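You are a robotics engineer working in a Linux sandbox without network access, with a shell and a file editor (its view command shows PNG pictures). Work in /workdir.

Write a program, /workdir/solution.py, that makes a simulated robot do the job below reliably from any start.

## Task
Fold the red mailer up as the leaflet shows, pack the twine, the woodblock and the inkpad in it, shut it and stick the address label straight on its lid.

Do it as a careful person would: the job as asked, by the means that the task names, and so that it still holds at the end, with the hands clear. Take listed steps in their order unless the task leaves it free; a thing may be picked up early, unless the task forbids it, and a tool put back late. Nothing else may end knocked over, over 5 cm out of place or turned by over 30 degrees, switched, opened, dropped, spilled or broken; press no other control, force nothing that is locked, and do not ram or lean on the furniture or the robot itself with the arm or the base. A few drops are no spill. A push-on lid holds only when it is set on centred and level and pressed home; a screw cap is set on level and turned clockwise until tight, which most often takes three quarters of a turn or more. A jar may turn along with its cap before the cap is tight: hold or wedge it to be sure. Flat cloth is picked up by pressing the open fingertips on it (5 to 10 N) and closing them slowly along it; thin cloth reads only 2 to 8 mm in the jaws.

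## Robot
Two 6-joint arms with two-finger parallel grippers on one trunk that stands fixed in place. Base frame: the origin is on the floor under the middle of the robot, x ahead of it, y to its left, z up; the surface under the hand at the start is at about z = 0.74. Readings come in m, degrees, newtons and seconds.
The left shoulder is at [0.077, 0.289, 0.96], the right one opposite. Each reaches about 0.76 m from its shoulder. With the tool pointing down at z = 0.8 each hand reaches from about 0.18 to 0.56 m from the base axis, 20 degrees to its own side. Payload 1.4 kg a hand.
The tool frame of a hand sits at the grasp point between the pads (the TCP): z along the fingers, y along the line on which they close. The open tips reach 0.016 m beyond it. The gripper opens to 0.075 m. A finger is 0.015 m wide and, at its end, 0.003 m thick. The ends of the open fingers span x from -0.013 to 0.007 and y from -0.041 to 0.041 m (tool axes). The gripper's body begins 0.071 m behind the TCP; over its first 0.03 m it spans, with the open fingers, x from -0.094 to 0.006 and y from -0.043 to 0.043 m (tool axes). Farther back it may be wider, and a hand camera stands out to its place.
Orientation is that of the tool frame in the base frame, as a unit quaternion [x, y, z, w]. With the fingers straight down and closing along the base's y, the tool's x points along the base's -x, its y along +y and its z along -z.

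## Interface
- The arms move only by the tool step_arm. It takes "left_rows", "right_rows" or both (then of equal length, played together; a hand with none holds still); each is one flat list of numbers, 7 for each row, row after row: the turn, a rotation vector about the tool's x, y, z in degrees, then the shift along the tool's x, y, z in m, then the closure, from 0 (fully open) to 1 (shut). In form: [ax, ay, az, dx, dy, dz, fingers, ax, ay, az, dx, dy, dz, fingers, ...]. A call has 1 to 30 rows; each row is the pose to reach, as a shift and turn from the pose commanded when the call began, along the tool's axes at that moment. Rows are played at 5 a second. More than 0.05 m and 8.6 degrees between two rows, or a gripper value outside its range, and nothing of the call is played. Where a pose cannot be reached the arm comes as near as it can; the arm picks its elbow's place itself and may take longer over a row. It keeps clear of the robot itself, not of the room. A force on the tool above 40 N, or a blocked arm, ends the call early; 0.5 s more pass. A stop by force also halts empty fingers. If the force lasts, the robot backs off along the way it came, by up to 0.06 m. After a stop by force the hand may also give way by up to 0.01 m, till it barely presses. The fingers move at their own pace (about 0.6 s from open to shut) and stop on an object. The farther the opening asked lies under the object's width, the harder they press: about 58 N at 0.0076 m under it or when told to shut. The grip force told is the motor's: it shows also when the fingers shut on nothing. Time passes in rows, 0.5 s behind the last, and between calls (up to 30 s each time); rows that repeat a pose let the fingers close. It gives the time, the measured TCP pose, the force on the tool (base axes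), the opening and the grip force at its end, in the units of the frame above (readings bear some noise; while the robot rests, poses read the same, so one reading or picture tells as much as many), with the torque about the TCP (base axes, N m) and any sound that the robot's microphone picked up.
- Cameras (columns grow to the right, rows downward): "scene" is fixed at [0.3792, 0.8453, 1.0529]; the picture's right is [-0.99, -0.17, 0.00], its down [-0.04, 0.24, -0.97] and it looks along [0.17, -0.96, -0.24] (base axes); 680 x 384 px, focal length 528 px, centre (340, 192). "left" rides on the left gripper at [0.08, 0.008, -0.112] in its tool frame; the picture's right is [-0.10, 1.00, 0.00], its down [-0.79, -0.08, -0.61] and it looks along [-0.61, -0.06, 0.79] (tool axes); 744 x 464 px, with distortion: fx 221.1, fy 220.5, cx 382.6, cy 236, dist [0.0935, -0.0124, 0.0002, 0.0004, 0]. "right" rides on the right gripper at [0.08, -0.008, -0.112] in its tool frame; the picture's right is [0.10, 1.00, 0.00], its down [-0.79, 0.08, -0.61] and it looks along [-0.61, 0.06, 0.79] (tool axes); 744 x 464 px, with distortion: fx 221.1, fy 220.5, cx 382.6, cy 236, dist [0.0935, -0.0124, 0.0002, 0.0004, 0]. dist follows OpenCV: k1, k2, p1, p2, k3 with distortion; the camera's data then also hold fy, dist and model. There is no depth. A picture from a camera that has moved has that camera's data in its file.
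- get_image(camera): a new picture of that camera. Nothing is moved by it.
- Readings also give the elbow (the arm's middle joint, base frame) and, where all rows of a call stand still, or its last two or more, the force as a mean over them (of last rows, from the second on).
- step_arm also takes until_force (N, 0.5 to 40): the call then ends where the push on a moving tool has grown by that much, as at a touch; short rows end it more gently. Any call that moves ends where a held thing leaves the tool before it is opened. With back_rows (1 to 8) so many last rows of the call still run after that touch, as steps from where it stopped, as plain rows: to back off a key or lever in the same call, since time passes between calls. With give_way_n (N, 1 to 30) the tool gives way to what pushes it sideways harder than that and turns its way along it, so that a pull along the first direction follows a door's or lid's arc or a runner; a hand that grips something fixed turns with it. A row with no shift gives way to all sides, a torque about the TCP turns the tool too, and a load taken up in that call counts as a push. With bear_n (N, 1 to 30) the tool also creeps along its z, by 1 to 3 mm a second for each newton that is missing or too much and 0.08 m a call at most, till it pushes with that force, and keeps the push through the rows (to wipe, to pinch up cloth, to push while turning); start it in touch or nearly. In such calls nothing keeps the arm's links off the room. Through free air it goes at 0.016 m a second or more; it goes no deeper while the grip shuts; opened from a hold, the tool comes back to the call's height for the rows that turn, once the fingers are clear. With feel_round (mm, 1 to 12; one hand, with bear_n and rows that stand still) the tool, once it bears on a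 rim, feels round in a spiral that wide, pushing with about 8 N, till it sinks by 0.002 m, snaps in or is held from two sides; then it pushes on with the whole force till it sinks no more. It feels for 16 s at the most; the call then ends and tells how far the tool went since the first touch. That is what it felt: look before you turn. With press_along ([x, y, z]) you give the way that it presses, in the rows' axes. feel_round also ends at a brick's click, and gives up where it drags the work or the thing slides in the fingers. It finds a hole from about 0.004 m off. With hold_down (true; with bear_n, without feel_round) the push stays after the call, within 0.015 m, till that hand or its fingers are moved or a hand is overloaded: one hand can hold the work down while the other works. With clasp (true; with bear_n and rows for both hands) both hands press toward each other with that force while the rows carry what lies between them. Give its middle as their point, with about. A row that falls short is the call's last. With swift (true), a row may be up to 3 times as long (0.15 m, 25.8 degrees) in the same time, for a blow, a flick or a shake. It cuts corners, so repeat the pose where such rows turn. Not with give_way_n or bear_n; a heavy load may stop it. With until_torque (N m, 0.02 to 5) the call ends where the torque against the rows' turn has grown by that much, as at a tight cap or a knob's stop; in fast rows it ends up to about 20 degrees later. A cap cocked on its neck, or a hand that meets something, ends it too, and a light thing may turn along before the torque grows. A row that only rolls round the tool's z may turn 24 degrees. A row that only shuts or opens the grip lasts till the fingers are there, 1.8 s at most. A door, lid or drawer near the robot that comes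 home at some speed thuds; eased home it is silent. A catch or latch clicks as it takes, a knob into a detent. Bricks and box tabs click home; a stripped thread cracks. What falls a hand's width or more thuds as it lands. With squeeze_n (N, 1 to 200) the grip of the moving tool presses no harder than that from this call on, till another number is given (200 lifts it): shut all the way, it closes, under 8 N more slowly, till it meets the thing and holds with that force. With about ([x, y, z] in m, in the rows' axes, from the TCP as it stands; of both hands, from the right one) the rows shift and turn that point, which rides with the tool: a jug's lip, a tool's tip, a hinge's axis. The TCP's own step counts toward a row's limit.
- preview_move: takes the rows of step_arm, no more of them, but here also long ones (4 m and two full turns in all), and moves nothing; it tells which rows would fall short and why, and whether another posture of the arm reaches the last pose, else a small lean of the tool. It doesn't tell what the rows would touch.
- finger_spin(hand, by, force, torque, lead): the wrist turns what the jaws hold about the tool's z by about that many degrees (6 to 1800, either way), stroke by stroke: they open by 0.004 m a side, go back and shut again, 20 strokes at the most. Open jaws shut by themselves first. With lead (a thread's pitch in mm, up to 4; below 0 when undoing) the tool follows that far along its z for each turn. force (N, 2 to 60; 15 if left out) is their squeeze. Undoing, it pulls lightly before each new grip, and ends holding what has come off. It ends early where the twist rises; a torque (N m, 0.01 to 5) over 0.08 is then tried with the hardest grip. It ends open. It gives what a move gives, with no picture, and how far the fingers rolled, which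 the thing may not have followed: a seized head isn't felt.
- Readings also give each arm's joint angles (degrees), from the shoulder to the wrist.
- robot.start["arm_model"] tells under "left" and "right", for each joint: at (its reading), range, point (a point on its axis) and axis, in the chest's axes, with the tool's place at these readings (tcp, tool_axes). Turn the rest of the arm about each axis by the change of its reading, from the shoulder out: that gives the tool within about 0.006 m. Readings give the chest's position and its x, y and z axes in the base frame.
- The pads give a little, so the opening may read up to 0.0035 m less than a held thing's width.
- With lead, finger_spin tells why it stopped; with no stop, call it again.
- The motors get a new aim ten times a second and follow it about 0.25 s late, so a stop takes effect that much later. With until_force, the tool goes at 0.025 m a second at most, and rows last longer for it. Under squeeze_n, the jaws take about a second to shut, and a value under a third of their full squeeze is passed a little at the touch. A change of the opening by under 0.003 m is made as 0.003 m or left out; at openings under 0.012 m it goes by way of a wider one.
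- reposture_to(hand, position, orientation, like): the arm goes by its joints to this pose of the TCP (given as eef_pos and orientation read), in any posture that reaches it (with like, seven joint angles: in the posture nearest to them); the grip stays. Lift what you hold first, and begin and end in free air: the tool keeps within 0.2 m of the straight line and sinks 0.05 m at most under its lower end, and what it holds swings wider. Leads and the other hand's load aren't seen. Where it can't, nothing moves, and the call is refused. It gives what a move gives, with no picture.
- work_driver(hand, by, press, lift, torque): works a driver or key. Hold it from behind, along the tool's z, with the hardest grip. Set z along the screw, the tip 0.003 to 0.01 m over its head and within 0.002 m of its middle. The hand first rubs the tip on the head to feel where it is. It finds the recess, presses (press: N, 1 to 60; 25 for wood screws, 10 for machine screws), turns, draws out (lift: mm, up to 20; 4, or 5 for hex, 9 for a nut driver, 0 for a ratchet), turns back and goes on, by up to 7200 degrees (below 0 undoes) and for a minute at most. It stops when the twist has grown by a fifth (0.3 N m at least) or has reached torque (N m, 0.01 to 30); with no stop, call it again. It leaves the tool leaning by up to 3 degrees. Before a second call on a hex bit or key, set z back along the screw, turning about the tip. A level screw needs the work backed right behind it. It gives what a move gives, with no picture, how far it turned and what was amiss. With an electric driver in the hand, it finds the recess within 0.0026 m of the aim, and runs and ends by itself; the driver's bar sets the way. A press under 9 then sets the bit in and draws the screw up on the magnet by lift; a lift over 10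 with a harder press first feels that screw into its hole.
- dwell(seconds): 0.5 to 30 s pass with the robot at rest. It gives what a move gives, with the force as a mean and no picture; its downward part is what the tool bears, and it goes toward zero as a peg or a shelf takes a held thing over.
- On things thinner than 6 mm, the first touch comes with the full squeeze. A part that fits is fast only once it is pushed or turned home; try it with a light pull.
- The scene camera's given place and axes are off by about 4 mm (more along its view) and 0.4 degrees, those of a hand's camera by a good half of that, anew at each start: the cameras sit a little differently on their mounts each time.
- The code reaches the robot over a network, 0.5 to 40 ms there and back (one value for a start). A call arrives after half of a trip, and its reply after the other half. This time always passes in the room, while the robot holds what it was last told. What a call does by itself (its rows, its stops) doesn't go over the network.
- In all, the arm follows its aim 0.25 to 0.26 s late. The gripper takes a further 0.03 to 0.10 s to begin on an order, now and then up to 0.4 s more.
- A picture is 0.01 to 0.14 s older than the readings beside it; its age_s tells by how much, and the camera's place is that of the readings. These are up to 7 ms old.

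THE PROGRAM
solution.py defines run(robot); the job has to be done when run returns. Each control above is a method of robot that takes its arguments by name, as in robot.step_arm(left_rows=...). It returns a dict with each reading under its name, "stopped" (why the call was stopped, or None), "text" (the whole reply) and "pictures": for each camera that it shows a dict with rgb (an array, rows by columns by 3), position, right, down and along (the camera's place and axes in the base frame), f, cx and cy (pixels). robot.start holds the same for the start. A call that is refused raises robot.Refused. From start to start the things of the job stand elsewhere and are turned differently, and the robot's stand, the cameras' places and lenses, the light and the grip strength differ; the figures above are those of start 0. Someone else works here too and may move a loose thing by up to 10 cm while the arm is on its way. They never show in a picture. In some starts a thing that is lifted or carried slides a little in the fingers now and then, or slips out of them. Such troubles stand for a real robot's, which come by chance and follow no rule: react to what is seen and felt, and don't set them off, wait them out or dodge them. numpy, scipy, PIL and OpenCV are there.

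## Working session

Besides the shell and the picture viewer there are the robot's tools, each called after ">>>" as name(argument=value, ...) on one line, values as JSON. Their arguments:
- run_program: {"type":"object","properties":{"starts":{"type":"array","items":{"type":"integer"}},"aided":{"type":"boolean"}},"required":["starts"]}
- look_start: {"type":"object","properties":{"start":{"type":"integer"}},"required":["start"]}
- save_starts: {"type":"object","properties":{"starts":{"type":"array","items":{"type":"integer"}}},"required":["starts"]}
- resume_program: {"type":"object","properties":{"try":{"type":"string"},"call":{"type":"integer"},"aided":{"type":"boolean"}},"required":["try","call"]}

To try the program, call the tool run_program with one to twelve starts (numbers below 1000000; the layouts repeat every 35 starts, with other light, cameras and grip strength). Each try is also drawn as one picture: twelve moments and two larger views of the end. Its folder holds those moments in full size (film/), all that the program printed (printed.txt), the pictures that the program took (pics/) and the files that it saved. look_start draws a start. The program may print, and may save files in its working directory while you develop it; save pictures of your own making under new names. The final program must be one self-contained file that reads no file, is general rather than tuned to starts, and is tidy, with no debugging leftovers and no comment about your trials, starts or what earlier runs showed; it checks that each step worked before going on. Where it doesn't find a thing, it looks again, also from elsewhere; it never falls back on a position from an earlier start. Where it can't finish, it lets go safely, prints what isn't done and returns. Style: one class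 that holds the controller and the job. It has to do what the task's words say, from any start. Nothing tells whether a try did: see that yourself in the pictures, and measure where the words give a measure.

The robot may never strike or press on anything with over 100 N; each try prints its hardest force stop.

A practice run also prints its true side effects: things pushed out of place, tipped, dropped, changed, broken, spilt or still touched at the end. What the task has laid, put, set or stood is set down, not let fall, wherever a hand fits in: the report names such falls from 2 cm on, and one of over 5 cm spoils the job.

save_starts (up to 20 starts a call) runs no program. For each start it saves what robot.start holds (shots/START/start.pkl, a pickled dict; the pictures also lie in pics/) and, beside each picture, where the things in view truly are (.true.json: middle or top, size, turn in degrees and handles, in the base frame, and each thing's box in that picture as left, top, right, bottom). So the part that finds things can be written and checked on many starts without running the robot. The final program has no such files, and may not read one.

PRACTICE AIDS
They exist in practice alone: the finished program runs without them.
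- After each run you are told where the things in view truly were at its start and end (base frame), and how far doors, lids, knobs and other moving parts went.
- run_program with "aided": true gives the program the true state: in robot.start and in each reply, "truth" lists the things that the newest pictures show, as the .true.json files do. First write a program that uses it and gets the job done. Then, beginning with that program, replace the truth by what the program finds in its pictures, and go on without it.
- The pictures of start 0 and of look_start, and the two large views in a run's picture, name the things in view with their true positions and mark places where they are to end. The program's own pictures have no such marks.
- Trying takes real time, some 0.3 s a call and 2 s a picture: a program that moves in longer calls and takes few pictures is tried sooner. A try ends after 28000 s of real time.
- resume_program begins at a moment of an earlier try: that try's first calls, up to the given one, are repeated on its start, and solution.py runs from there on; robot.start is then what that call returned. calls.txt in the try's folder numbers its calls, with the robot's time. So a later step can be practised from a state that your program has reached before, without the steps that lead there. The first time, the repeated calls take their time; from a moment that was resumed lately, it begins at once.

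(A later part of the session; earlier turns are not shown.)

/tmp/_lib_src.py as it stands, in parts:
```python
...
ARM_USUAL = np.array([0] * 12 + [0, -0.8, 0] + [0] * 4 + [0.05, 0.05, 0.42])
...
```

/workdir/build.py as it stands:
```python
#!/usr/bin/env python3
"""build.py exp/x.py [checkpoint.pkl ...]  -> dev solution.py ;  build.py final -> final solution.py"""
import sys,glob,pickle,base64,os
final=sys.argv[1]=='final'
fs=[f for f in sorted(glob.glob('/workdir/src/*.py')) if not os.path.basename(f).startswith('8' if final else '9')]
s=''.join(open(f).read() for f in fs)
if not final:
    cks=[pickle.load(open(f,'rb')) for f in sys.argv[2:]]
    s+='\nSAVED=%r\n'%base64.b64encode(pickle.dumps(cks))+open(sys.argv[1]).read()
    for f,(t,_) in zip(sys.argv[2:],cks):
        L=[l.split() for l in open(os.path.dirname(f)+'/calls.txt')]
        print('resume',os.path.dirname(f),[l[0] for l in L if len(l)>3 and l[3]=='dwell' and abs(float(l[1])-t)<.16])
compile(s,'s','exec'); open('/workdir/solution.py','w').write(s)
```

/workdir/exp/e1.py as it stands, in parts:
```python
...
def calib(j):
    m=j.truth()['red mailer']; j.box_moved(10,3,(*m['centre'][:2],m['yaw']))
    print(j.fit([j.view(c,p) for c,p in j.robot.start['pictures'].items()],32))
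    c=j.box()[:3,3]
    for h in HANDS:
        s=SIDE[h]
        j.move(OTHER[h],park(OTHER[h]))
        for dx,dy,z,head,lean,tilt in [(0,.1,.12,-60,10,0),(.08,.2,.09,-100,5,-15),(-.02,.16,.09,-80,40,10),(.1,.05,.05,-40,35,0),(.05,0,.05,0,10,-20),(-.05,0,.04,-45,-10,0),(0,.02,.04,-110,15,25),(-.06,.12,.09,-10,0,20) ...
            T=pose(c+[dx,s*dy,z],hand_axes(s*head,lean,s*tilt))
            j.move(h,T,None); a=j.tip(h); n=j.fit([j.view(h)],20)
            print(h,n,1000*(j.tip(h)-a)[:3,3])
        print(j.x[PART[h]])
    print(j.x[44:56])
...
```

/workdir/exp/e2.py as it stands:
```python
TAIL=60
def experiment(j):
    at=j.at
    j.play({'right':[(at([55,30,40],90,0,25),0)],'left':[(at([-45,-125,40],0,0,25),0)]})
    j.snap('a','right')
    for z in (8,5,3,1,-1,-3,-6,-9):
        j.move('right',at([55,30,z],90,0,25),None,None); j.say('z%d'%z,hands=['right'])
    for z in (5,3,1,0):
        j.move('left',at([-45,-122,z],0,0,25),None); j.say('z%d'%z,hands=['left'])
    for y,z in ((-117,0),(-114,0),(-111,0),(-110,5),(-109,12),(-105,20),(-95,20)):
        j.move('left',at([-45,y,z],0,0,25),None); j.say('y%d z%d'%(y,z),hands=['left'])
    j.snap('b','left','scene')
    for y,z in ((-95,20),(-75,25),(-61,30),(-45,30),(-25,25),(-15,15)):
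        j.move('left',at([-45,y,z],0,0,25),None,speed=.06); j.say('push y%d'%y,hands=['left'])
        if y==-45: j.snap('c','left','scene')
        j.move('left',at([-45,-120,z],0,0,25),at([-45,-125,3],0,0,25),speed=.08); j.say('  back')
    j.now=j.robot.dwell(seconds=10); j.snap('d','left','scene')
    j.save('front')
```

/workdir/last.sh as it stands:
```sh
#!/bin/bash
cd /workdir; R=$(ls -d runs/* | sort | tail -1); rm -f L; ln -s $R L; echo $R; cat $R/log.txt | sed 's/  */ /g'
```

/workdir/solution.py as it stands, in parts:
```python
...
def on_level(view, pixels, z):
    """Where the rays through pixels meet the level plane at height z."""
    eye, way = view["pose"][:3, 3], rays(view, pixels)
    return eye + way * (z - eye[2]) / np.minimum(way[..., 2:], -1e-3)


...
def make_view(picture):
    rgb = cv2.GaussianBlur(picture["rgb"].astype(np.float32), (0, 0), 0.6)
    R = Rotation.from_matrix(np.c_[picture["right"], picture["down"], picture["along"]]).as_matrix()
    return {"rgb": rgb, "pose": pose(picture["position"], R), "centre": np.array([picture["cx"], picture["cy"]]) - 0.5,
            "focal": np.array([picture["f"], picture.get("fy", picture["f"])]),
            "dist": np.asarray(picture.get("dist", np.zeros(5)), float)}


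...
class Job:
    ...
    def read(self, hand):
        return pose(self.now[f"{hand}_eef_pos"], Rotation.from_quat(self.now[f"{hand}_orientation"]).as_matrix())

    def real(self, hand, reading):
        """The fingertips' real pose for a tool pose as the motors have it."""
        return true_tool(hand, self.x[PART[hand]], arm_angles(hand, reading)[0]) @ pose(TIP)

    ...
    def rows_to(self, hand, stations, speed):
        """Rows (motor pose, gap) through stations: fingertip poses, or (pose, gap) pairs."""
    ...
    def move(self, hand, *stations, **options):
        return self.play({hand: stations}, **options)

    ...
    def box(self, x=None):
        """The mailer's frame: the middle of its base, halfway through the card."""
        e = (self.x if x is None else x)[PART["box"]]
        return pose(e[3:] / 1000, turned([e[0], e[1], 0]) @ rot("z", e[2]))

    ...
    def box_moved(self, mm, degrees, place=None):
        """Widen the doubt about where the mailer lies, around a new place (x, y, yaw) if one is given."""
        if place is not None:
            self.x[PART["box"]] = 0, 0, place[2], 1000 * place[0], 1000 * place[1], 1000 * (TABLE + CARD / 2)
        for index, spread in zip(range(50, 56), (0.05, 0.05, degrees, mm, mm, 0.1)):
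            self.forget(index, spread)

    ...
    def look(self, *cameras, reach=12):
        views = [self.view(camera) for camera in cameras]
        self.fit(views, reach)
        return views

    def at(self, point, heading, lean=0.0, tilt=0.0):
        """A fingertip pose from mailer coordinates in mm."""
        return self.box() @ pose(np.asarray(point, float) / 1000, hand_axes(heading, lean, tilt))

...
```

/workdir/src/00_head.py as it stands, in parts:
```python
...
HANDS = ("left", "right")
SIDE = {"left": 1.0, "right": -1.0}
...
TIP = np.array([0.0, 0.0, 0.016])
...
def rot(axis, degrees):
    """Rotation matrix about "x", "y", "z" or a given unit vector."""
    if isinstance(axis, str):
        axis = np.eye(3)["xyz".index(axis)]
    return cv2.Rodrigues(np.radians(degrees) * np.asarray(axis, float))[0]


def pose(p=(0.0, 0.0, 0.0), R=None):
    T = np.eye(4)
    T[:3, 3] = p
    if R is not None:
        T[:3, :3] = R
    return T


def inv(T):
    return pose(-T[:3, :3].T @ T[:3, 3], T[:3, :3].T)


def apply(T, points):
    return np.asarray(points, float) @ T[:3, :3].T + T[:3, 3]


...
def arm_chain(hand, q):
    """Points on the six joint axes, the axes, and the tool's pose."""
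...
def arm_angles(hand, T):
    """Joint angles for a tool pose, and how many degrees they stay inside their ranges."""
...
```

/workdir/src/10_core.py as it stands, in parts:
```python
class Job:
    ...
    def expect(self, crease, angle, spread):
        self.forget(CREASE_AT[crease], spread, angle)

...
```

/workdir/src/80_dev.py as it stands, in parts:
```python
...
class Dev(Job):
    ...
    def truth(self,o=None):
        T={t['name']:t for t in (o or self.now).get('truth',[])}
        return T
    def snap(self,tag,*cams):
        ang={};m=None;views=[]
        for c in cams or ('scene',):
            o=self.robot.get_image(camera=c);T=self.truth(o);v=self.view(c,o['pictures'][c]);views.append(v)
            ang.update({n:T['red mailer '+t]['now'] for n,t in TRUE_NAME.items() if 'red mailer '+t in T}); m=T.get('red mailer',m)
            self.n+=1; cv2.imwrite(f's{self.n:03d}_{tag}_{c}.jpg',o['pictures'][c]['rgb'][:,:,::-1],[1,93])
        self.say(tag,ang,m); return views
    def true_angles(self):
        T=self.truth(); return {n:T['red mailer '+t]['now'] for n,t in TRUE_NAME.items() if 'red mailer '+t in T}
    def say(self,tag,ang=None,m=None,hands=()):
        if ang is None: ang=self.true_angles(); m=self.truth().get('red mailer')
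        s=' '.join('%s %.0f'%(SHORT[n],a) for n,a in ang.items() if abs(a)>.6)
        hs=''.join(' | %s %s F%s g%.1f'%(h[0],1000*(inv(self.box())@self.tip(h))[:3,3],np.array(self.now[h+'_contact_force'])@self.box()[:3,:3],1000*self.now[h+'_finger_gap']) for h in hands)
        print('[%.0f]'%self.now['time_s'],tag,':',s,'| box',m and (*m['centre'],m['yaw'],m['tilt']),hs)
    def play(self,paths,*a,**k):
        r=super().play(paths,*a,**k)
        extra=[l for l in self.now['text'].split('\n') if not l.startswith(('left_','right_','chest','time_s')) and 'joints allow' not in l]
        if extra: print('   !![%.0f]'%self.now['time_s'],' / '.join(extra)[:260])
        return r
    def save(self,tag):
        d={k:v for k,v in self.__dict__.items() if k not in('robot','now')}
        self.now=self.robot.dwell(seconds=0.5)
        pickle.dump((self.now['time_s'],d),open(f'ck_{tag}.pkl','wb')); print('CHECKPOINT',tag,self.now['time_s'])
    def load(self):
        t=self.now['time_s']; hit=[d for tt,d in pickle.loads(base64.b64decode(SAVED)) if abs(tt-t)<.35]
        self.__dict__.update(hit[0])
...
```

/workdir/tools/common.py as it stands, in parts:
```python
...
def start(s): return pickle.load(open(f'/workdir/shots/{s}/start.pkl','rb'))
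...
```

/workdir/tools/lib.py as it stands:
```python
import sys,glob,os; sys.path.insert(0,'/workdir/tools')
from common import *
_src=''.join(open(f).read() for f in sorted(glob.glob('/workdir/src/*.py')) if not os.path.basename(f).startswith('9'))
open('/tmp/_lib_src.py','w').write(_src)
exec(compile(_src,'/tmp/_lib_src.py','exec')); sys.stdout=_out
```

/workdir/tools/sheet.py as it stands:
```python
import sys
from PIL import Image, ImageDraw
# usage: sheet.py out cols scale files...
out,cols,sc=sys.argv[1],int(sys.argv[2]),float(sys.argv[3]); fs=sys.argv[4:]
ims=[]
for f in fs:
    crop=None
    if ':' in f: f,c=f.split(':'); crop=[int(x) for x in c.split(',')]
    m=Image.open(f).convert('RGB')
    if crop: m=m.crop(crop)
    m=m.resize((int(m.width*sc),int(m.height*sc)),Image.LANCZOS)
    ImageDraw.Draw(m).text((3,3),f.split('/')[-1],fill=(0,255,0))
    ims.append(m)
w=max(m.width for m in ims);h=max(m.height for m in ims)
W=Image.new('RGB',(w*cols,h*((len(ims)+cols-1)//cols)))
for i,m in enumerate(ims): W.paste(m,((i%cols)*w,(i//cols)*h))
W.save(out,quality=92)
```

```bash
cd /workdir; ./last.sh; python3 tools/sheet.py view/a.jpg 2 1 L/s00[2-7]*.jpg
```

```text
runs/007_start2
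 !![48] left hand out of reach, approached as far as the arm can: row 9 (row 9: the arm would meet the robot's body; short by 0.007 m and 1.0 degrees)
[48] a : | box (0.356, -0.052, 0.741, -87.0, 0) 
[49] z8 : | box (0.356, -0.052, 0.741, -87.0, 0) | r [55. 29.5 7.8] F[-0.5 0.1 0.9] g0.0
[50] z5 : | box (0.356, -0.052, 0.741, -87.0, 0) | r [55.4 29.4 5.5] F[ 0.1 -1.2 0.4] g0.0
[51] z3 : | box (0.356, -0.052, 0.741, -87.0, 0) | r [55.1 29.6 3.4] F[ 1.3 -0.6 0.3] g0.0
[52] z1 : | box (0.356, -0.052, 0.741, -87.0, 0) | r [55.4 29.5 1.9] F[-0. -1. 1.4] g0.0
[54] z-1 : | box (0.356, -0.052, 0.741, -87.0, 0) | r [54.8 29. 1.3] F[ 1.2 -2.6 3.8] g0.0
[55] z-3 : | box (0.356, -0.052, 0.741, -87.0, 0) | r [53.9 28.6 1.3] F[ 1.9 -1.3 6.4] g0.0
[56] z-6 : | box (0.356, -0.052, 0.741, -87.0, 0) | r [53.9 28.4 0.5] F[ 3.8 -1.4 10.3] g0.0
[57] z-9 : | box (0.356, -0.052, 0.741, -87.0, 0) | r [53.6 28. 0.1] F[ 4.9 -1.8 16.5] g0.0
 !![58] left hand out of reach, approached as far as the arm can: row 1 (row 1: the arm would meet the robot's body; short by 0.041 m and 2.0 degrees)
[58] z5 : | box (0.356, -0.052, 0.741, -87.0, 0) | l [ -54.5 -122.4 47.5] F[-4.4 1.4 7.6] g0.0
 !![58] left hand out of reach, approached as far as the arm can: row 1 (row 1: the arm would meet the robot's body; short by 0.043 m and 2.0 degrees)
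[58] z3 : | box (0.356, -0.052, 0.741, -87.0, 0) | l [ -54.5 -122.4 47.5] F[-4.6 1.4 7. ] g0.0
 !![59] left hand out of reach, approached as far as the arm can: row 1 (row 1: the arm would meet the robot's body; short by 0.045 m and 2.0 degrees)
[59] z1 : | box (0.356, -0.052, 0.741, -87.0, 0) | l [ -54.5 -122.4 47.5] F[-3.9 2.3 7.9] g0.0
 !![60] left hand out of reach, approached as far as the arm can: row 1 (row 1: the arm would meet the robot's body; short by 0.045 m and 2.0 degrees)
[60] z0 : | box (0.356, -0.052, 0.741, -87.0, 0) | l [ -54.5 -122.4 47.5] F[-3.8 2.7 7.5] g0.0
 !![61] left hand out of reach, approached as far as the arm can: row 1 (row 1: the arm would meet the robot's body; short by 0.045 m and 1.0 degrees)
[61] y-117 z0 : | box (0.356, -0.052, 0.741, -87.0, 0) | l [ -54.5 -122.4 47.5] F[-3.9 2.6 7.8] g0.0
 !![61] left hand out of reach, approached as far as the arm can: row 1 (row 1: the arm would meet the robot's body; short by 0.046 m and 1.0 degrees)
[61] y-114 z0 : | box (0.356, -0.052, 0.741, -87.0, 0) | l [ -54.5 -122.4 47.5] F[-5.3 2.2 6.3] g0.0
 !![62] left hand out of reach, approached as far as the arm can: row 1 (row 1: the arm would meet the robot's body; short by 0.047 m and 1.0 degrees)
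[62] y-111 z0 : | box (0.356, -0.052, 0.741, -87.0, 0) | l [ -54.5 -122.4 47.5] F[-4.2 1.7 6.8] g0.0
 !![63] left hand out of reach, approached as far as the arm can: row 1 (row 1: the arm would meet the robot's body; short by 0.042 m and 1.0 degrees)
[63] y-110 z5 : | box (0.356, -0.052, 0.741, -87.0, 0) | l [ -54.6 -122.2 47.3] F[-6.6 0.9 10.6] g0.0
 !![64] stops so far: 1, the hardest at 48 N / stopped in row 2 (left hand): the force on the tool passed its limit at 48 N (the readings are from after the stop) (hand on the robot's body); the commanded pose is now the measured one
[64] y-109 z12 : | box (0.356, -0.051, 0.741, -87.0, 0) | l [ -55.7 -120. 49.1] F[-3.5 -1.2 4.7] g0.0
 !![65] stops so far: 1, the hardest at 48 N
[65] y-105 z20 : | box (0.356, -0.051, 0.741, -87.0, 0) | l [ -45.6 -103.2 22. ] F[-1. -0.5 1.6] g0.0
 !![66] stops so far: 1, the hardest at 48 N
[66] y-95 z20 : | box (0.356, -0.051, 0.741, -87.0, 0) | l [-46. -93.3 22.3] F[-2.1 -0.5 0.3] g0.0
[66] b : | box (0.356, -0.051, 0.741, -87.0, 0) 
 !![66] stops so far: 1, the hardest at 48 N
[66] push y-95 : | box (0.356, -0.051, 0.741, -87.0, 0) | l [-46. -93.2 22.3] F[-1.4 -1.4 1. ] g0.0
 !![68] left hand out of reach, approached as far as the arm can: row 3 (row 3: the arm would meet the robot's body; short by 0.009 m and 0.0 degrees) / stops so far: 1, the hardest at 48 N
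[68] back : | box (0.356, -0.051, 0.741, -87.0, 0) 
 !![69] stops so far: 1, the hardest at 48 N
[69] push y-75 : | box (0.356, -0.051, 0.741, -87.0, 0) | l [-46.2 -76.6 27.6] F[ 0.1 -1.7 0.3] g0.0
 !![70] left hand out of reach, approached as far as the arm can: row 3 (row 3: the arm would meet the robot's body; short by 0.004 m and 0.0 degrees) / stops so far: 1, the hardest at 48 N
[70] back : | box (0.356, -0.051, 0.741, -87.0, 0) 
 !![72] stops so far: 1, the hardest at 48 N
[72] push y-61 : | box (0.356, -0.051, 0.741, -87.0, 0) | l [-45.3 -62.6 32.9] F[-2.7 -1.2 -0.4] g0.0
 !![73] left hand out of reach, approached as far as the arm can: row 4 (row 4: the arm would meet the robot's body; short by 0.004 m and 0.0 degrees) / stops so far: 1, the hardest at 48 N
[73] back : | box (0.356, -0.051, 0.741, -87.0, 0) 
 !![75] stops so far: 1, the hardest at 48 N
[75] push y-45 : | box (0.356, -0.051, 0.741, -87.0, 0) | l [-45.6 -47.6 33.7] F[-1.7 -1.4 1.6] g0.0
[75] c : | box (0.356, -0.051, 0.741, -87.0, 0) 
 !![77] left hand out of reach, approached as far as the arm can: row 5 (row 5: the arm would meet the robot's body; short by 0.006 m and 0.0 degrees) / stops so far: 1, the hardest at 48 N
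[77] back : | box (0.356, -0.051, 0.741, -87.0, 0) 
 !![79] stops so far: 1, the hardest at 48 N
[79] push y-25 : | box (0.356, -0.051, 0.741, -87.0, 0) | l [-44.8 -26.4 28.7] F[-2.2 -0.7 0.4] g0.0
 !![81] left hand out of reach, approached as far as the arm can: row 6 (row 6: the arm would meet the robot's body; short by 0.004 m and 0.0 degrees) / stops so far: 1, the hardest at 48 N
[81] back : | box (0.356, -0.051, 0.741, -87.0, 0) 
 !![84] stops so far: 1, the hardest at 48 N
[84] push y-15 : | box (0.356, -0.051, 0.741, -87.0, 0) | l [-45.3 -16.8 18.4] F[-1.9 -1.2 1.1] g0.0
 !![86] left hand out of reach, approached as far as the arm can: row 7 (row 7: the arm would meet the robot's body; short by 0.005 m and 0.0 degrees) / stops so far: 1, the hardest at 48 N
[86] back : | box (0.356, -0.051, 0.741, -87.0, 0) 
[96] d : | box (0.356, -0.051, 0.741, -87.0, 0) 
CHECKPOINT front 97.3
real 93
```

View /workdir/view/a.jpg

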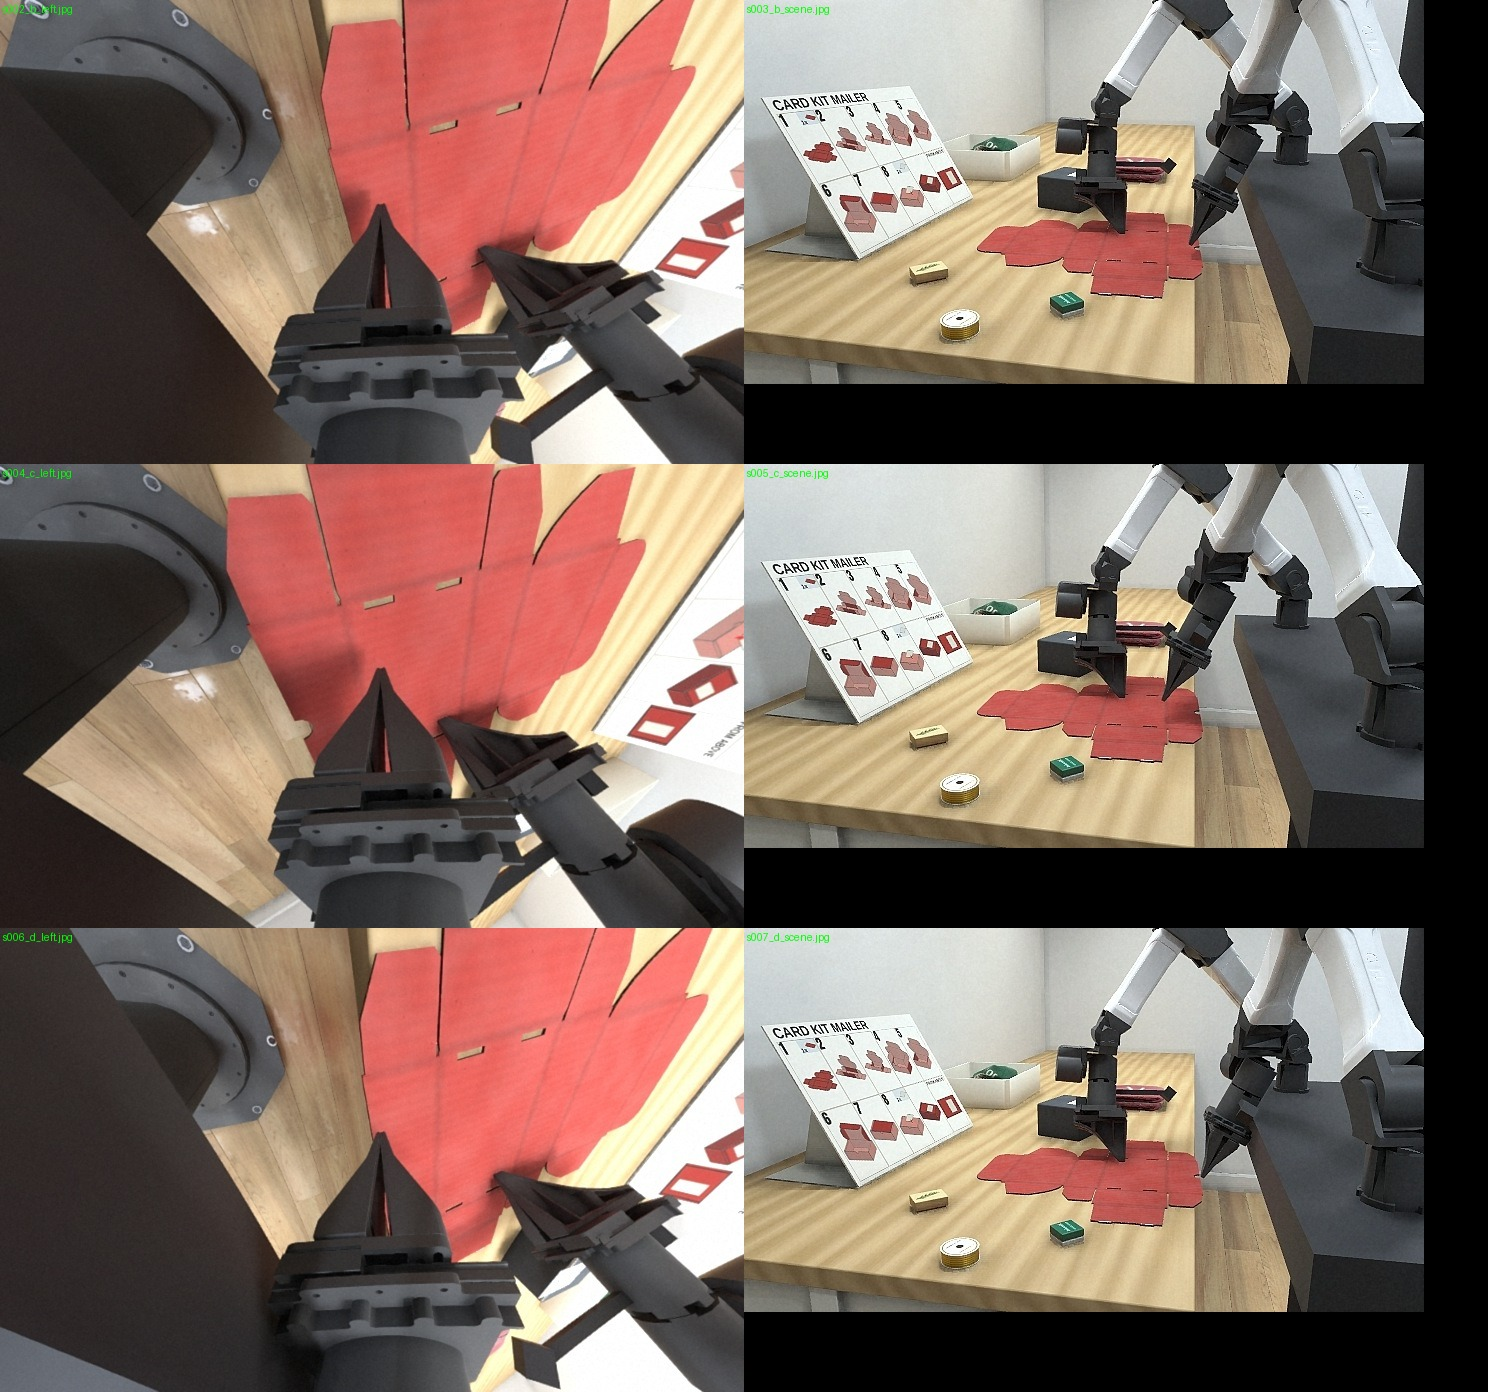

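```bash
cd /workdir; python3 - <<'E'
import sys; sys.path.insert(0,'tools')
from lib import *
np.set_printoptions(precision=3)
for s,px in {2:[(490,152),(568,326)],12:[(453,158),(426,300),(640,312)],4:[(50,280),(255,287)],26:[(82,287),(260,289)]}.items():
    v=make_view(start(s)['pictures']['scene'])
    for z in (.88,.893): print(s,z,on_level(v,np.array(px,float),z)[:,:2].ravel())
E
cat >> src/00_head.py <<'E'
def hand_balls(gap):
    """Balls (x, y, z, radius in tool axes) that cover fingers, gripper body and camera."""
    balls = [(x, side * (gap * 500 + r / 2), z, r) for side in (-1, 1) for x, z, r in
             ((0, 8, 7), (-5, -8, 11), (-5, -28, 13), (-24, -28, 13), (-6, -54, 17), (-30, -54, 17), (-55, -56, 16),
              (-80, -64, 16))]
    balls += [(x, y, -80, 17) for x in (-8, -32, -56, -80) for y in (-29, 0, 29)]
    balls += [(-44, 0, z, 32) for z in (-105, -135, -165, -195)] + [(-85, 0, -100, 20)]
    balls += [(x, 0, -122, 10) for x in (0, 20, 40, 60)] + [(86, 0, -121, 22)]
    return np.array(balls) / 1000


def arm_balls(hand, tip, gap):
    """Balls that cover a hand with its fingertips at a pose, its wrist and its forearm."""
    tool = tip @ pose(-TIP)
    points, axes, _ = arm_chain(hand, arm_angles(hand, tool)[0])
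    balls = hand_balls(gap)
    out = SIDE[hand] * axes[4]
    wrist = [(*(points[4] + 0.06 * out), 0.038), (*((points[3] + points[4]) / 2 + 0.04 * out), 0.035)]
    wrist += [(*(points[3] + t * (points[2] - points[3])), 0.042) for t in (0, 0.2, 0.4, 0.6)]
    return np.r_[np.c_[apply(tool, balls[:, :3]), balls[:, 3]], wrist]


def block_gap(balls, frame, half):
    """Smallest distance between balls and a block with the given half sizes."""
    beyond = np.abs(apply(inv(frame), balls[:, :3])) - half
    return (np.linalg.norm(beyond.clip(0), axis=1) + beyond.max(1).clip(None, 0) - balls[:, 3]).min()


def ball_gap(a, b):
    return (np.linalg.norm(a[:, None, :3] - b[:, :3], axis=2) - a[:, None, 3] - b[:, 3]).min()


TRUNK = (pose([0, 0, 0.863]), np.array([0.14, 0.42, 0.03]))


E
cat > /tmp/p.py <<'E'
s=open('/workdir/src/80_dev.py').read()
s=s.replace("""        r=super().play(paths,*a,**k)
""","""        rows={h:self.rows_to(h,st,k.get('speed',.24)) for h,st in paths.items()}; g1=g2=1
        for i in range(max(map(len,rows.values()))):
            B=[arm_balls(h,self.real(h,T),g) for h in HANDS for T,g in [rows[h][min(i,len(rows[h])-1)] if h in rows else (self.cmd[h],self.gap[h])]]
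            g1=min(g1,ball_gap(*B)); g2=min(g2,*(block_gap(b,*TRUNK) for b in B))
        if min(g1,g2)<.005: print('   CLOSE[%.0f] hands %.0f trunk %.0f'%(self.now['time_s'],1000*g1,1000*g2),[f'{f.name}:{f.lineno}' for f in traceback.extract_stack()[-4:-1] if f.name not in('move','play')][-1:])
        r=super().play(paths,*a,**k)
""").replace("and 'joints allow' not in l]","and 'joints allow' not in l and 'stops so far' not in l]")
s=s.replace("""print('[%.0f]'%self.now['time_s'],tag,':',s,'| box',m and (*m['centre'],m['yaw'],m['tilt']),hs)""","""b=m and (*m['centre'],m['yaw'],m['tilt']); nb=b!=getattr(self,'lastb',None); self.lastb=b
        print('[%.0f]'%self.now['time_s'],tag,':',s,'| box %s'%(b,) if nb else '',hs)""")
open('/workdir/src/80_dev.py','w').write(s)
E
python3 /tmp/p.py
cat > tools/dry.py <<'E'
"""Kinematic dry run of solution.py (no pictures): reach and self collision only."""
import sys,pickle,numpy as np,base64
G={'__name__':'sol'}; exec(compile(open('/workdir/solution.py').read(),'/workdir/solution.py','exec'),G); sys.stdout=G['_out']
class R:
    def __init__(s): s.start=pickle.load(open('/workdir/shots/25/start.pkl','rb')); s.t=0
    def step_arm(s,**k):
        s.t+=len(k.get('left_rows') or k.get('right_rows'))/35+.5; return dict(s.start,time_s=s.t,text='')
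    def dwell(s,seconds): return dict(s.start,time_s=s.t)
D=G['Dev'];j=D(R()); j.robot.t,d=pickle.loads(base64.b64decode(G['SAVED']))[0]; j.__dict__.update(d)
D.read=lambda s,h:s.cmd[h]; D.snap=D.look=D.say=D.save=D.fit=lambda *a,**k:[]
G['experiment'](j); print('dry ok',j.robot.t)
E
cat > exp/e3.py <<'E'
TAIL=60
E
sed -n '1,/print(j.x\[44/p' exp/e1.py >> exp/e3.py; cat >> exp/e3.py <<'E'
def experiment(j):
    calib(j); at=j.at
    j.move('right',at([0,30,30],120),at([0,30,-3],120),None); j.say('press',hands=['right'])
    G=pose([.42,0,.7415],rot('z',-90))
    j.move('right',G@inv(j.box())@at([0,30,-3],120),None,speed=.05); j.say('slid',hands=['right'])
    j.box_moved(5,3,(.42,0,-90))
    j.move('right',at([0,30,30],120),at([100,20,100],150),None); j.look('right','scene',reach=20); print(j.x[50:56])
    j.move('left',at([-150,20,100],30),None); j.look('left'); print(j.x[50:56])
    j.save('placed')
E
./build.py exp/e3.py
```

```text
2 0.88 [ 0.174 -0.3    0.175  0.472]
2 0.893 [ 0.181 -0.219  0.182  0.498]
12 0.88 [ 0.163 -0.33   0.162  0.503 -0.058  0.478]
12 0.893 [ 0.161 -0.262  0.161  0.53  -0.049  0.506]
4 0.88 [-0.046 -0.475  0.177 -0.504]
4 0.893 [-0.029 -0.508  0.181 -0.535]
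26 0.88 [-0.069 -0.452  0.163 -0.505]
26 0.893 [-0.058 -0.489  0.161 -0.54 ]
```

>>> run_program(starts=[25], aided=true)

```text
start 25: the program ran to its end; ended at 5 s after 3 calls; force stops 0; side effects: none; picture: runs/008_start25/film.png
truly, at the start (base frame, m): red mailer middle [0.436, 0.001, 0.741], turned -109.0 degrees; twine middle [0.38, 0.253, 0.749], turned -106.0 degrees; red mailer inside top [0.44, 0.0, 0.743], turned -109.0 degrees; woodblock middle [0.511, 0.273, 0.749], turned 9.0 degrees; inkpad middle [0.488, 0.34, 0.749], turned -96.0 degrees; address label middle [0.412, -0.366, 0.815], turned -74.0 degrees; red mailer right front ear middle [0.322, -0.076, 0.741], turned to -0.0 degrees (shut 90.0, open 0.0); red mailer right outer wall middle [0.399, -0.111, 0.741], turned to -0.0 degrees (shut 90.0, open 0.0); red mailer right wall top middle [0.389, -0.141, 0.741], turned to 0.0 degrees (shut 90.0, open 0.0); red mailer front wall middle [0.355, 0.028, 0.741], turned to 0.0 degrees (shut 90.0, open 0.0); red mailer right inner wall middle [0.379, -0.171, 0.741], turned to 0.0 degrees (shut 90.0, open 0.0); red mailer right back ear middle [0.481, -0.13, 0.741], turned to 0.0 degrees (shut 90.0, open 0.0); red mailer back wall middle [0.517, -0.026, 0.741], turned to -0.0 degrees (shut 90.0, open 0.0); red mailer left front ear middle [0.391, 0.132, 0.741], turned to -0.0 degrees (shut 90.0, open 0.0); red mailer left outer wall middle [0.474, 0.112, 0.741], turned to -0.0 degrees (shut 90.0, open 0.0); red mailer right lid wing middle [0.567, -0.146, 0.741], turned to 0.0 degrees (shut 90.0, open 0.0)
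truly, at the end (base frame, m): red mailer middle [0.436, 0.001, 0.741], turned -109.0 degrees; twine middle [0.38, 0.253, 0.749], turned -106.0 degrees; red mailer inside top [0.44, 0.0, 0.743], turned -109.0 degrees; woodblock middle [0.511, 0.273, 0.749], turned 9.0 degrees; address label middle [0.412, -0.366, 0.815], turned -74.0 degrees; red mailer left front ear middle [0.391, 0.132, 0.741], turned to -0.0 degrees (shut 90.0, open 0.0); red mailer left outer wall middle [0.474, 0.112, 0.741], turned to -0.0 degrees (shut 90.0, open 0.0); red mailer left wall top middle [0.484, 0.143, 0.741], turned to 0.0 degrees (shut 90.0, open 0.0); red mailer front wall middle [0.355, 0.028, 0.741], turned to 0.0 degrees (shut 90.0, open 0.0); red mailer left inner wall middle [0.494, 0.173, 0.741], turned to 0.0 degrees (shut 90.0, open 0.0); red mailer left back ear middle [0.551, 0.078, 0.741], turned to 0.0 degrees (shut 90.0, open 0.0); red mailer back wall middle [0.517, -0.026, 0.741], turned to -0.0 degrees (shut 90.0, open 0.0); red mailer right front ear middle [0.322, -0.076, 0.741], turned to -0.0 degrees (shut 90.0, open 0.0); label feeder middle [0.453, -0.354, 0.777], turned -74.0 degrees; red mailer right outer wall middle [0.399, -0.111, 0.741], turned to -0.0 degrees (shut 90.0, open 0.0); red mailer left lid wing middle [0.629, 0.04, 0.741], turned to 0.0 degrees (shut 90.0, open 0.0)
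truly, parts that move: red mailer right front ear turns from 90 (shut) to 0 (open) degrees: -0 at the start, -0 to -0 on the way, -0 at the end; red mailer right outer wall turns from 90 (shut) to 0 (open) degrees: -0 at the start, -0 to -0 on the way, -0 at the end; red mailer right wall top turns from 90 (shut) to 0 (open) degrees: 0 at the start, 0 to 0 on the way, 0 at the end; red mailer front wall turns from 90 (shut) to 0 (open) degrees: 0 at the start, 0 to 0 on the way, 0 at the end; red mailer right inner wall turns from 90 (shut) to 0 (open) degrees: 0 at the start, 0 to 0 on the way, 0 at the end; red mailer right back ear turns from 90 (shut) to 0 (open) degrees: 0 at the start, 0 to 0 on the way, 0 at the end; red mailer back wall turns from 90 (shut) to 0 (open) degrees: -0 at the start, -0 to -0 on the way, -0 at the end; red mailer left front ear turns from 90 (shut) to 0 (open) degrees: -0 at the start, -0 to -0 on the way, -0 at the end
n_path>.Trouble: the left arm cannot reach that far

real 5
```

```bash
cd /workdir; ./last.sh | tail -9; sed -i 's/(8,5,3,1,-1,-3,-6,-9)/(3,0,-6)/' exp/e2.py; ./build.py exp/e2.py $(readlink L)/ck_placed.pkl; python3 tools/dry.py
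```

```text
 ~~~~~~~~~^^^^^^^^^^^^^^^^^^^^^^^^^^^^^
 File "solution.py", line 554, in play
 rows={h:self.rows_to(h,st,k.get('speed',.24)) for h,st in paths.items()}; g1=g2=1
 ~~~~~~~~~~~~^^^^^^^^^^^^^^^^^^^^^^^^^
 File "solution.py", line 368, in rows_to
 raise Trouble(f"the {hand} arm cannot reach that far")
<run_path>.Trouble: the left arm cannot reach that far

real 5Traceback (most recent call last):
  File "/workdir/./build.py", line 8, in <module>
    cks=[pickle.load(open(f,'rb')) for f in sys.argv[2:]]
                     ~~~~^^^^^^^^
FileNotFoundError: [Errno 2] No such file or directory: 'runs/008_start25/ck_placed.pkl'
Traceback (most recent call last):
  File "/workdir/tools/dry.py", line 9, in <module>
    D=G['Dev'];j=D(R()); j.robot.t,d=pickle.loads(base64.b64decode(G['SAVED']))[0]; j.__dict__.update(d)
                                     ~~~~~~~~~~~~~~~~~~~~~~~~~~~~~~~~~~~~~~~~~~^^^
IndexError: list index out of range
```

```bash
cd /workdir; sed -i 's/^TRUNK = .*/TRUNK = (pose([0.055, 0, 0.848]), np.array([0.115, 0.5, 0.033]))/' src/00_head.py
sed -i 's/    c=j.box()\[:3,3\]/    c=np.array([.385,0,.7415])/; s/(0,.1,.12,-60,10,0)/(0,.07,.12,-60,15,0)/;s/(.05,0,.05,0,10,-20)/(.05,0,.05,0,15,-20)/;s/(0,.02,.04,-110,15,25)/(0,.02,.04,-110,20,25)/;s/(-.06,.12,.09,-10,0,20)/(-.03,.12,.09,-10,0,15)/; s/\[.42,0,.7415\]/[.40,0,.7415]/; s/(.42,0,-90)/(.40,0,-90)/; s/,120)/,120,10)/g; s/at(\[100,20,100\],150)/at([100,20,100],150,10)/' exp/e3.py
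python3 - <<'E'
s=open('/workdir/tools/dry.py').read()
s=s.replace("j.robot.t,d=pickle.loads(base64.b64decode(G['SAVED']))[0]; j.__dict__.update(d)","S=pickle.loads(base64.b64decode(G['SAVED']))\nif S: j.robot.t,d=S[0]; j.__dict__.update(d)\nD.truth=lambda s,o=None:{'red mailer':dict(centre=[.436,0,.741],yaw=-109)};D.view=lambda *a:0")
open('/workdir/tools/dry.py','w').write(s)
E
./build.py exp/e3.py; python3 tools/dry.py 2>&1 | tail -12
```

```text
right [] [0. 0. 0.]
   !![41] 
right [] [0. 0. 0.]
[ 0.   0.   0.   0.   0.   0.   0.   0.   0.   0.   0.   0.   0.  -0.8  0.   0.   0.   0.   0.   0.1  0.1  0.4]
[   0.     0.     0.     0.     0.     0.     0.     0.  -109.   436.     0.   741.5]
   !![42] 
   !![44] 
   !![46] 
[  0.    0.  -90.  400.    0.  741.5]
   !![48] 
[  0.    0.  -90.  400.    0.  741.5]
dry ok 47.6
```

```bash
cd /workdir; sed -i "s/text='')/text='time_s')/" tools/dry.py; python3 tools/dry.py 2>&1 | grep CLOSE
```

```text
(no output)
```

>>> run_program(starts=[25], aided=true)

```text
start 25: the program ran to its end; ended at 53 s after 42 calls; force stops 0; side effects: none; picture: runs/009_start25/film.png
truly, at the start (base frame, m): red mailer middle [0.436, 0.001, 0.741], turned -109.0 degrees; twine middle [0.38, 0.253, 0.749], turned -106.0 degrees; red mailer inside top [0.44, 0.0, 0.743], turned -109.0 degrees; woodblock middle [0.511, 0.273, 0.749], turned 9.0 degrees; inkpad middle [0.488, 0.34, 0.749], turned -96.0 degrees; address label middle [0.412, -0.366, 0.815], turned -74.0 degrees; red mailer right front ear middle [0.322, -0.076, 0.741], turned to -0.0 degrees (shut 90.0, open 0.0); red mailer right outer wall middle [0.399, -0.111, 0.741], turned to -0.0 degrees (shut 90.0, open 0.0); red mailer right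 wall top middle [0.389, -0.141, 0.741], turned to 0.0 degrees (shut 90.0, open 0.0); red mailer front wall middle [0.355, 0.028, 0.741], turned to 0.0 degrees (shut 90.0, open 0.0); red mailer right inner wall middle [0.379, -0.171, 0.741], turned to 0.0 degrees (shut 90.0, open 0.0); red mailer right back ear middle [0.481, -0.13, 0.741], turned to 0.0 degrees (shut 90.0, open 0.0); red mailer back wall middle [0.517, -0.026, 0.741], turned to -0.0 degrees (shut 90.0, open 0.0); red mailer left front ear middle [0.391, 0.132, 0.741], turned to -0.0 degrees (shut 90.0, open 0.0); red mailer left outer wall middle [0.474, 0.112, 0.741], turned to -0.0 degrees (shut 90.0, open 0.0); red mailer right lid wing middle [0.567, -0.146, 0.741], turned to 0.0 degrees (shut 90.0, open 0.0)
truly, at the end (base frame, m): red mailer middle [0.418, 0.006, 0.741], turned -107.0 degrees; twine middle [0.38, 0.253, 0.749], turned -106.0 degrees; red mailer inside top [0.422, 0.005, 0.743], turned -107.0 degrees; woodblock middle [0.511, 0.273, 0.749], turned 9.0 degrees; inkpad middle [0.488, 0.34, 0.749], turned -96.0 degrees; address label middle [0.412, -0.366, 0.815], turned -74.0 degrees; red mailer left wall top middle [0.463, 0.15, 0.742], turned to -0.0 degrees (shut 90.0, open 0.0); red mailer right outer wall middle [0.384, -0.106, 0.742], turned to 0.0 degrees (shut 90.0, open 0.0); red mailer left outer wall middle [0.453, 0.119, 0.742], turned to 0.0 degrees (shut 90.0, open 0.0); red mailer left inner wall middle [0.472, 0.18, 0.742], turned to -0.0 degrees (shut 90.0, open 0.0); red mailer right back ear middle [0.466, -0.123, 0.742], turned to 0.0 degrees (shut 90.0, open 0.0); red mailer right wall top middle [0.374, -0.137, 0.742], turned to -0.0 degrees (shut 90.0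, open 0.0); red mailer left front ear middle [0.371, 0.136, 0.742], turned to 0.0 degrees (shut 90.0, open 0.0); red mailer right inner wall middle [0.365, -0.167, 0.742], turned to -0.0 degrees (shut 90.0, open 0.0); red mailer back wall middle [0.5, -0.019, 0.742], turned to 0.0 degrees (shut 90.0, open 0.0); red mailer right front ear middle [0.306, -0.074, 0.742], turned to 0.0 degrees (shut 90.0, open 0.0)
truly, parts that move: red mailer right front ear turns from 90 (shut) to 0 (open) degrees: -0 at the start, -0 to -0 on the way, 0 at the end; red mailer right outer wall turns from 90 (shut) to 0 (open) degrees: -0 at the start, -0 to -0 on the way, 0 at the end; red mailer right wall top turns from 90 (shut) to 0 (open) degrees: 0 at the start, 0 to 0 on the way, -0 at the end; red mailer front wall turns from 90 (shut) to 0 (open) degrees: 0 at the start, 0 to 0.1 on the way, 0.1 at the end; red mailer right inner wall turns from 90 (shut) to 0 (open) degrees: 0 at the start, 0 to 0 on the way, -0 at the end; red mailer right back ear turns from 90 (shut) to 0 (open) degrees: 0 at the start, 0 to 0 on the way, 0 at the end; red mailer back wall turns from 90 (shut) to 0 (open) degrees: -0 at the start, -0 to -0 on the way, 0 at the end; red mailer left front ear turns from 90 (shut) to 0 (open) degrees: -0 at the start, -0 to -0 on the way, 0 at the end
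0.  -94.2 401.6   5.  741.5]
CHECKPOINT placed 53.2
real 61
```

```bash
cd /workdir; ./last.sh | tail -9; ./build.py exp/e2.py $(readlink L)/ck_placed.pkl; python3 tools/dry.py
```

```text
right 127 [-0.6 0.5 -0.5]
[-0.6 0.4 -0.6 -0.8 -1.4 -0.2 0.1 -0.3 -0.2 0. 1. 1.6 -0.4 -0.7 -0. -7.5 -1.2 -2.8 0.9 -0. 0.1 0.5]
[ 0.1 0.1 -0.3 1.6 0.1 3.3 0. 0. -108.6 436.4 0.5 741.5]
[46] press : | box (0.436, 0.001, 0.741, -109.0, 0) | r [ 3.7 28.8 1.2] F[-2.8 2.2 6.9] g74.9
[48] slid : | box (0.419, 0.007, 0.741, -107.0, 0) | r [-5.4 4. 2.1] F[-0.1 0.8 4. ] g74.9
[ 0. -0. -94.1 401.5 4.8 741.5]
[ 0. -0. -94.2 401.6 5. 741.5]
CHECKPOINT placed 53.2
real 61
resume runs/009_start25 ['42']
dry ok 91.30000000000004
```

```bash
cd /workdir; python3 - <<'E'
s=open('/workdir/src/80_dev.py').read()
s=s.replace("""' | %s %s F%s g%.1f'%(""","""' | %s %s F%s g%.1f dq%s'%(""").replace("1000*self.now[h+'_finger_gap']) for h","1000*self.now[h+'_finger_gap'],arm_angles(h,self.read(h))[0]-arm_angles(h,self.cmd[h])[0]) for h")
s=s.replace("    def save(self,tag):","""    def sync(self,*cams):
        m=self.truth()['red mailer']; self.box_moved(1,.5,(*m['centre'][:2],m['yaw']))
        for n,a in self.true_angles().items(): self.expect(n,a,.5)
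        if cams: self.look(*cams,reach=4)
    def save(self,tag):""")
open('/workdir/src/80_dev.py','w').write(s)
E
sed -i 's/D.snap=/D.sync=D.snap=/' tools/dry.py
cat > exp/e2.py <<'E'
TAIL=30
def experiment(j):
    at=j.at
    j.x[:44]=np.r_[ARM_USUAL,ARM_USUAL];j.x[44:50]=0; j.cov=Job(j.robot).cov; j.sync()
    calib(j)
    j.move('right',at([0,30,30],120,10),at([0,30,-3],120,10),None); j.say('press',hands=['right'])
    G=pose([.40,0,.7415],rot('z',-90))
    j.move('right',G@inv(j.box())@at([0,30,-3],120,10),None,speed=.02); j.say('slid',hands=['right'])
    j.now=j.robot.dwell(seconds=3); j.say('wait',hands=['right'])
    j.move('right',G@inv(j.box())@at([0,30,-8],120,10),None,speed=.02); j.say('harder',hands=['right'])
    j.move('right',G@inv(j.box())@at([0,30,-8],130,10),None,speed=.02); j.say('more',hands=['right'])
    j.move('right',at([0,30,30],120,10),at([100,20,100],150,10),None); j.sync('right')
    j.save('placed')
    j.play({'right':[(at([55,30,40],90,0,25),0)],'left':[(at([-45,-125,40],0,0,20),0)]})
    j.snap('a','right')
    j.move('right',at([55,30,-6],90,0,25),None,None); j.say('hold',hands=['right'])
    for z in (0,-2):
        j.move('left',at([-45,-122,z],0,0,20),None); j.say('z%d'%z,hands=['left'])
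    for y,z in ((-116,-1),(-110,-1),(-102,0),(-101,5),(-100,12),(-98,20),(-95,20)):
        j.move('left',at([-45,y,z],0,0,20),None); j.say('y%d z%d'%(y,z),hands=['left'])
    j.snap('b','left','scene')
    for y,z in ((-95,20),(-75,25),(-61,30),(-45,30),(-25,25),(-15,15)):
        j.move('left',at([-45,y,z],0,0,20),None,speed=.06); j.say('push y%d'%y,hands=['left'])
        if y==-45: j.snap('c','left','scene')
        j.move('left',at([-45,-120,z],0,0,20),at([-45,-125,3],0,0,20),speed=.08); j.say('  back')
    j.now=j.robot.dwell(seconds=10); j.snap('d','left','scene')
    j.save('front')
E
sed -n '2,/print(j.x\[44/p' exp/e3.py | grep -v -e 'print(j.x' -e 'print(h,n' > exp/cal_part.py; cat exp/cal_part.py >> exp/e2.py
./build.py exp/e2.py runs/009_start25/ck_placed.pkl; python3 tools/dry.py
```

```text
resume runs/009_start25 ['42']
[]
dry ok 135.20000000000005
```

>>> resume_program(try="runs/009_start25", call=42, aided=true)

```text
start 25: the program ran to its end; ended at 53 s after 0 calls; force stops 0; side effects: none; picture: runs/010_start25/film.png
truly, at the start (base frame, m): red mailer middle [0.436, 0.001, 0.741], turned -109.0 degrees; twine middle [0.38, 0.253, 0.749], turned -106.0 degrees; red mailer inside top [0.44, 0.0, 0.743], turned -109.0 degrees; woodblock middle [0.511, 0.273, 0.749], turned 9.0 degrees; inkpad middle [0.488, 0.34, 0.749], turned -96.0 degrees; address label middle [0.412, -0.366, 0.815], turned -74.0 degrees; red mailer right front ear middle [0.322, -0.076, 0.741], turned to -0.0 degrees (shut 90.0, open 0.0); red mailer right outer wall middle [0.399, -0.111, 0.741], turned to -0.0 degrees (shut 90.0, open 0.0); red mailer right wall top middle [0.389, -0.141, 0.741], turned to 0.0 degrees (shut 90.0,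 open 0.0); red mailer front wall middle [0.355, 0.028, 0.741], turned to 0.0 degrees (shut 90.0, open 0.0); red mailer right inner wall middle [0.379, -0.171, 0.741], turned to 0.0 degrees (shut 90.0, open 0.0); red mailer right back ear middle [0.481, -0.13, 0.741], turned to 0.0 degrees (shut 90.0, open 0.0); red mailer back wall middle [0.517, -0.026, 0.741], turned to -0.0 degrees (shut 90.0, open 0.0); red mailer left front ear middle [0.391, 0.132, 0.741], turned to -0.0 degrees (shut 90.0, open 0.0); red mailer left outer wall middle [0.474, 0.112, 0.741], turned to -0.0 degrees (shut 90.0, open 0.0); red mailer right lid wing middle [0.567, -0.146, 0.741], turned to 0.0 degrees (shut 90.0, open 0.0)
truly, at the end (base frame, m): red mailer middle [0.418, 0.006, 0.741], turned -107.0 degrees; twine middle [0.38, 0.253, 0.749], turned -106.0 degrees; red mailer inside top [0.422, 0.005, 0.743], turned -107.0 degrees; woodblock middle [0.511, 0.273, 0.749], turned 9.0 degrees; inkpad middle [0.488, 0.34, 0.749], turned -96.0 degrees; address label middle [0.412, -0.366, 0.815], turned -74.0 degrees; red mailer left wall top middle [0.463, 0.15, 0.742], turned to -0.0 degrees (shut 90.0, open 0.0); red mailer right outer wall middle [0.384, -0.106, 0.742], turned to 0.0 degrees (shut 90.0, open 0.0); red mailer left outer wall middle [0.453, 0.119, 0.742], turned to 0.0 degrees (shut 90.0, open 0.0); red mailer left inner wall middle [0.472, 0.18, 0.742], turned to -0.0 degrees (shut 90.0, open 0.0); red mailer right back ear middle [0.466, -0.123, 0.742], turned to 0.0 degrees (shut 90.0, open 0.0); red mailer right wall top middle [0.374, -0.137, 0.742], turned to -0.0 degrees (shut 90.0, open 0.0); red mailer left front ear middle [0.371, 0.136, 0.742], turned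 to 0.0 degrees (shut 90.0, open 0.0); red mailer right inner wall middle [0.365, -0.167, 0.742], turned to -0.0 degrees (shut 90.0, open 0.0); red mailer back wall middle [0.5, -0.019, 0.742], turned to 0.0 degrees (shut 90.0, open 0.0); red mailer right front ear middle [0.306, -0.074, 0.742], turned to 0.0 degrees (shut 90.0, open 0.0)
truly, parts that move: red mailer right front ear turns from 90 (shut) to 0 (open) degrees: -0 at the start, -0 to -0 on the way, 0 at the end; red mailer right outer wall turns from 90 (shut) to 0 (open) degrees: -0 at the start, -0 to -0 on the way, 0 at the end; red mailer right wall top turns from 90 (shut) to 0 (open) degrees: 0 at the start, 0 to 0 on the way, -0 at the end; red mailer front wall turns from 90 (shut) to 0 (open) degrees: 0 at the start, 0 to 0.1 on the way, 0.1 at the end; red mailer right inner wall turns from 90 (shut) to 0 (open) degrees: 0 at the start, 0 to 0 on the way, -0 at the end; red mailer right back ear turns from 90 (shut) to 0 (open) degrees: 0 at the start, 0 to 0 on the way, 0 at the end; red mailer back wall turns from 90 (shut) to 0 (open) degrees: -0 at the start, -0 to -0 on the way, 0 at the end; red mailer left front ear turns from 90 (shut) to 0 (open) degrees: -0 at the start, -0 to -0 on the way, 0 at the end
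k (expected 2, got 0)

real 0
```

```bash
cd /workdir; ./last.sh; python3 tools/sheet.py view/a.jpg 2 .8 L/s00[4-7]*.jpg
```

```text
runs/010_start25
Traceback (most recent call last):
 File "solution.py", line 577, in run
 try: experiment(j)
 ~~~~~~~~~~^^^
 File "solution.py", line 589, in experiment
 calib(j)
 ~~~~~^^^
 File "solution.py", line 615, in calib
 print(j.fit([j.view(c,p) for c,p in j.robot.start['pictures'].items()],32))
 ~~~~~^^^^^^^^^^^^^^^^^^^^^^^^^^^^^^^^^^^^^^^^^^^^^^^^^^^^^^^^^^^^^^^
 File "solution.py", line 500, in fit
 misses, J = map(np.concatenate, zip(*(self.edge_equations(view, x, span) for view in views)))
 ^^^^^^^^^
ValueError: not enough values to unpack (expected 2, got 0)

real 0Traceback (most recent call last):
  File "/workdir/tools/sheet.py", line 9, in <module>
    m=Image.open(f).convert('RGB')
      ~~~~~~~~~~^^^
    fp = builtins.open(filename, "rb")
FileNotFoundError: [Errno 2] No such file or directory: 'L/s00[4-7]*.jpg'
```

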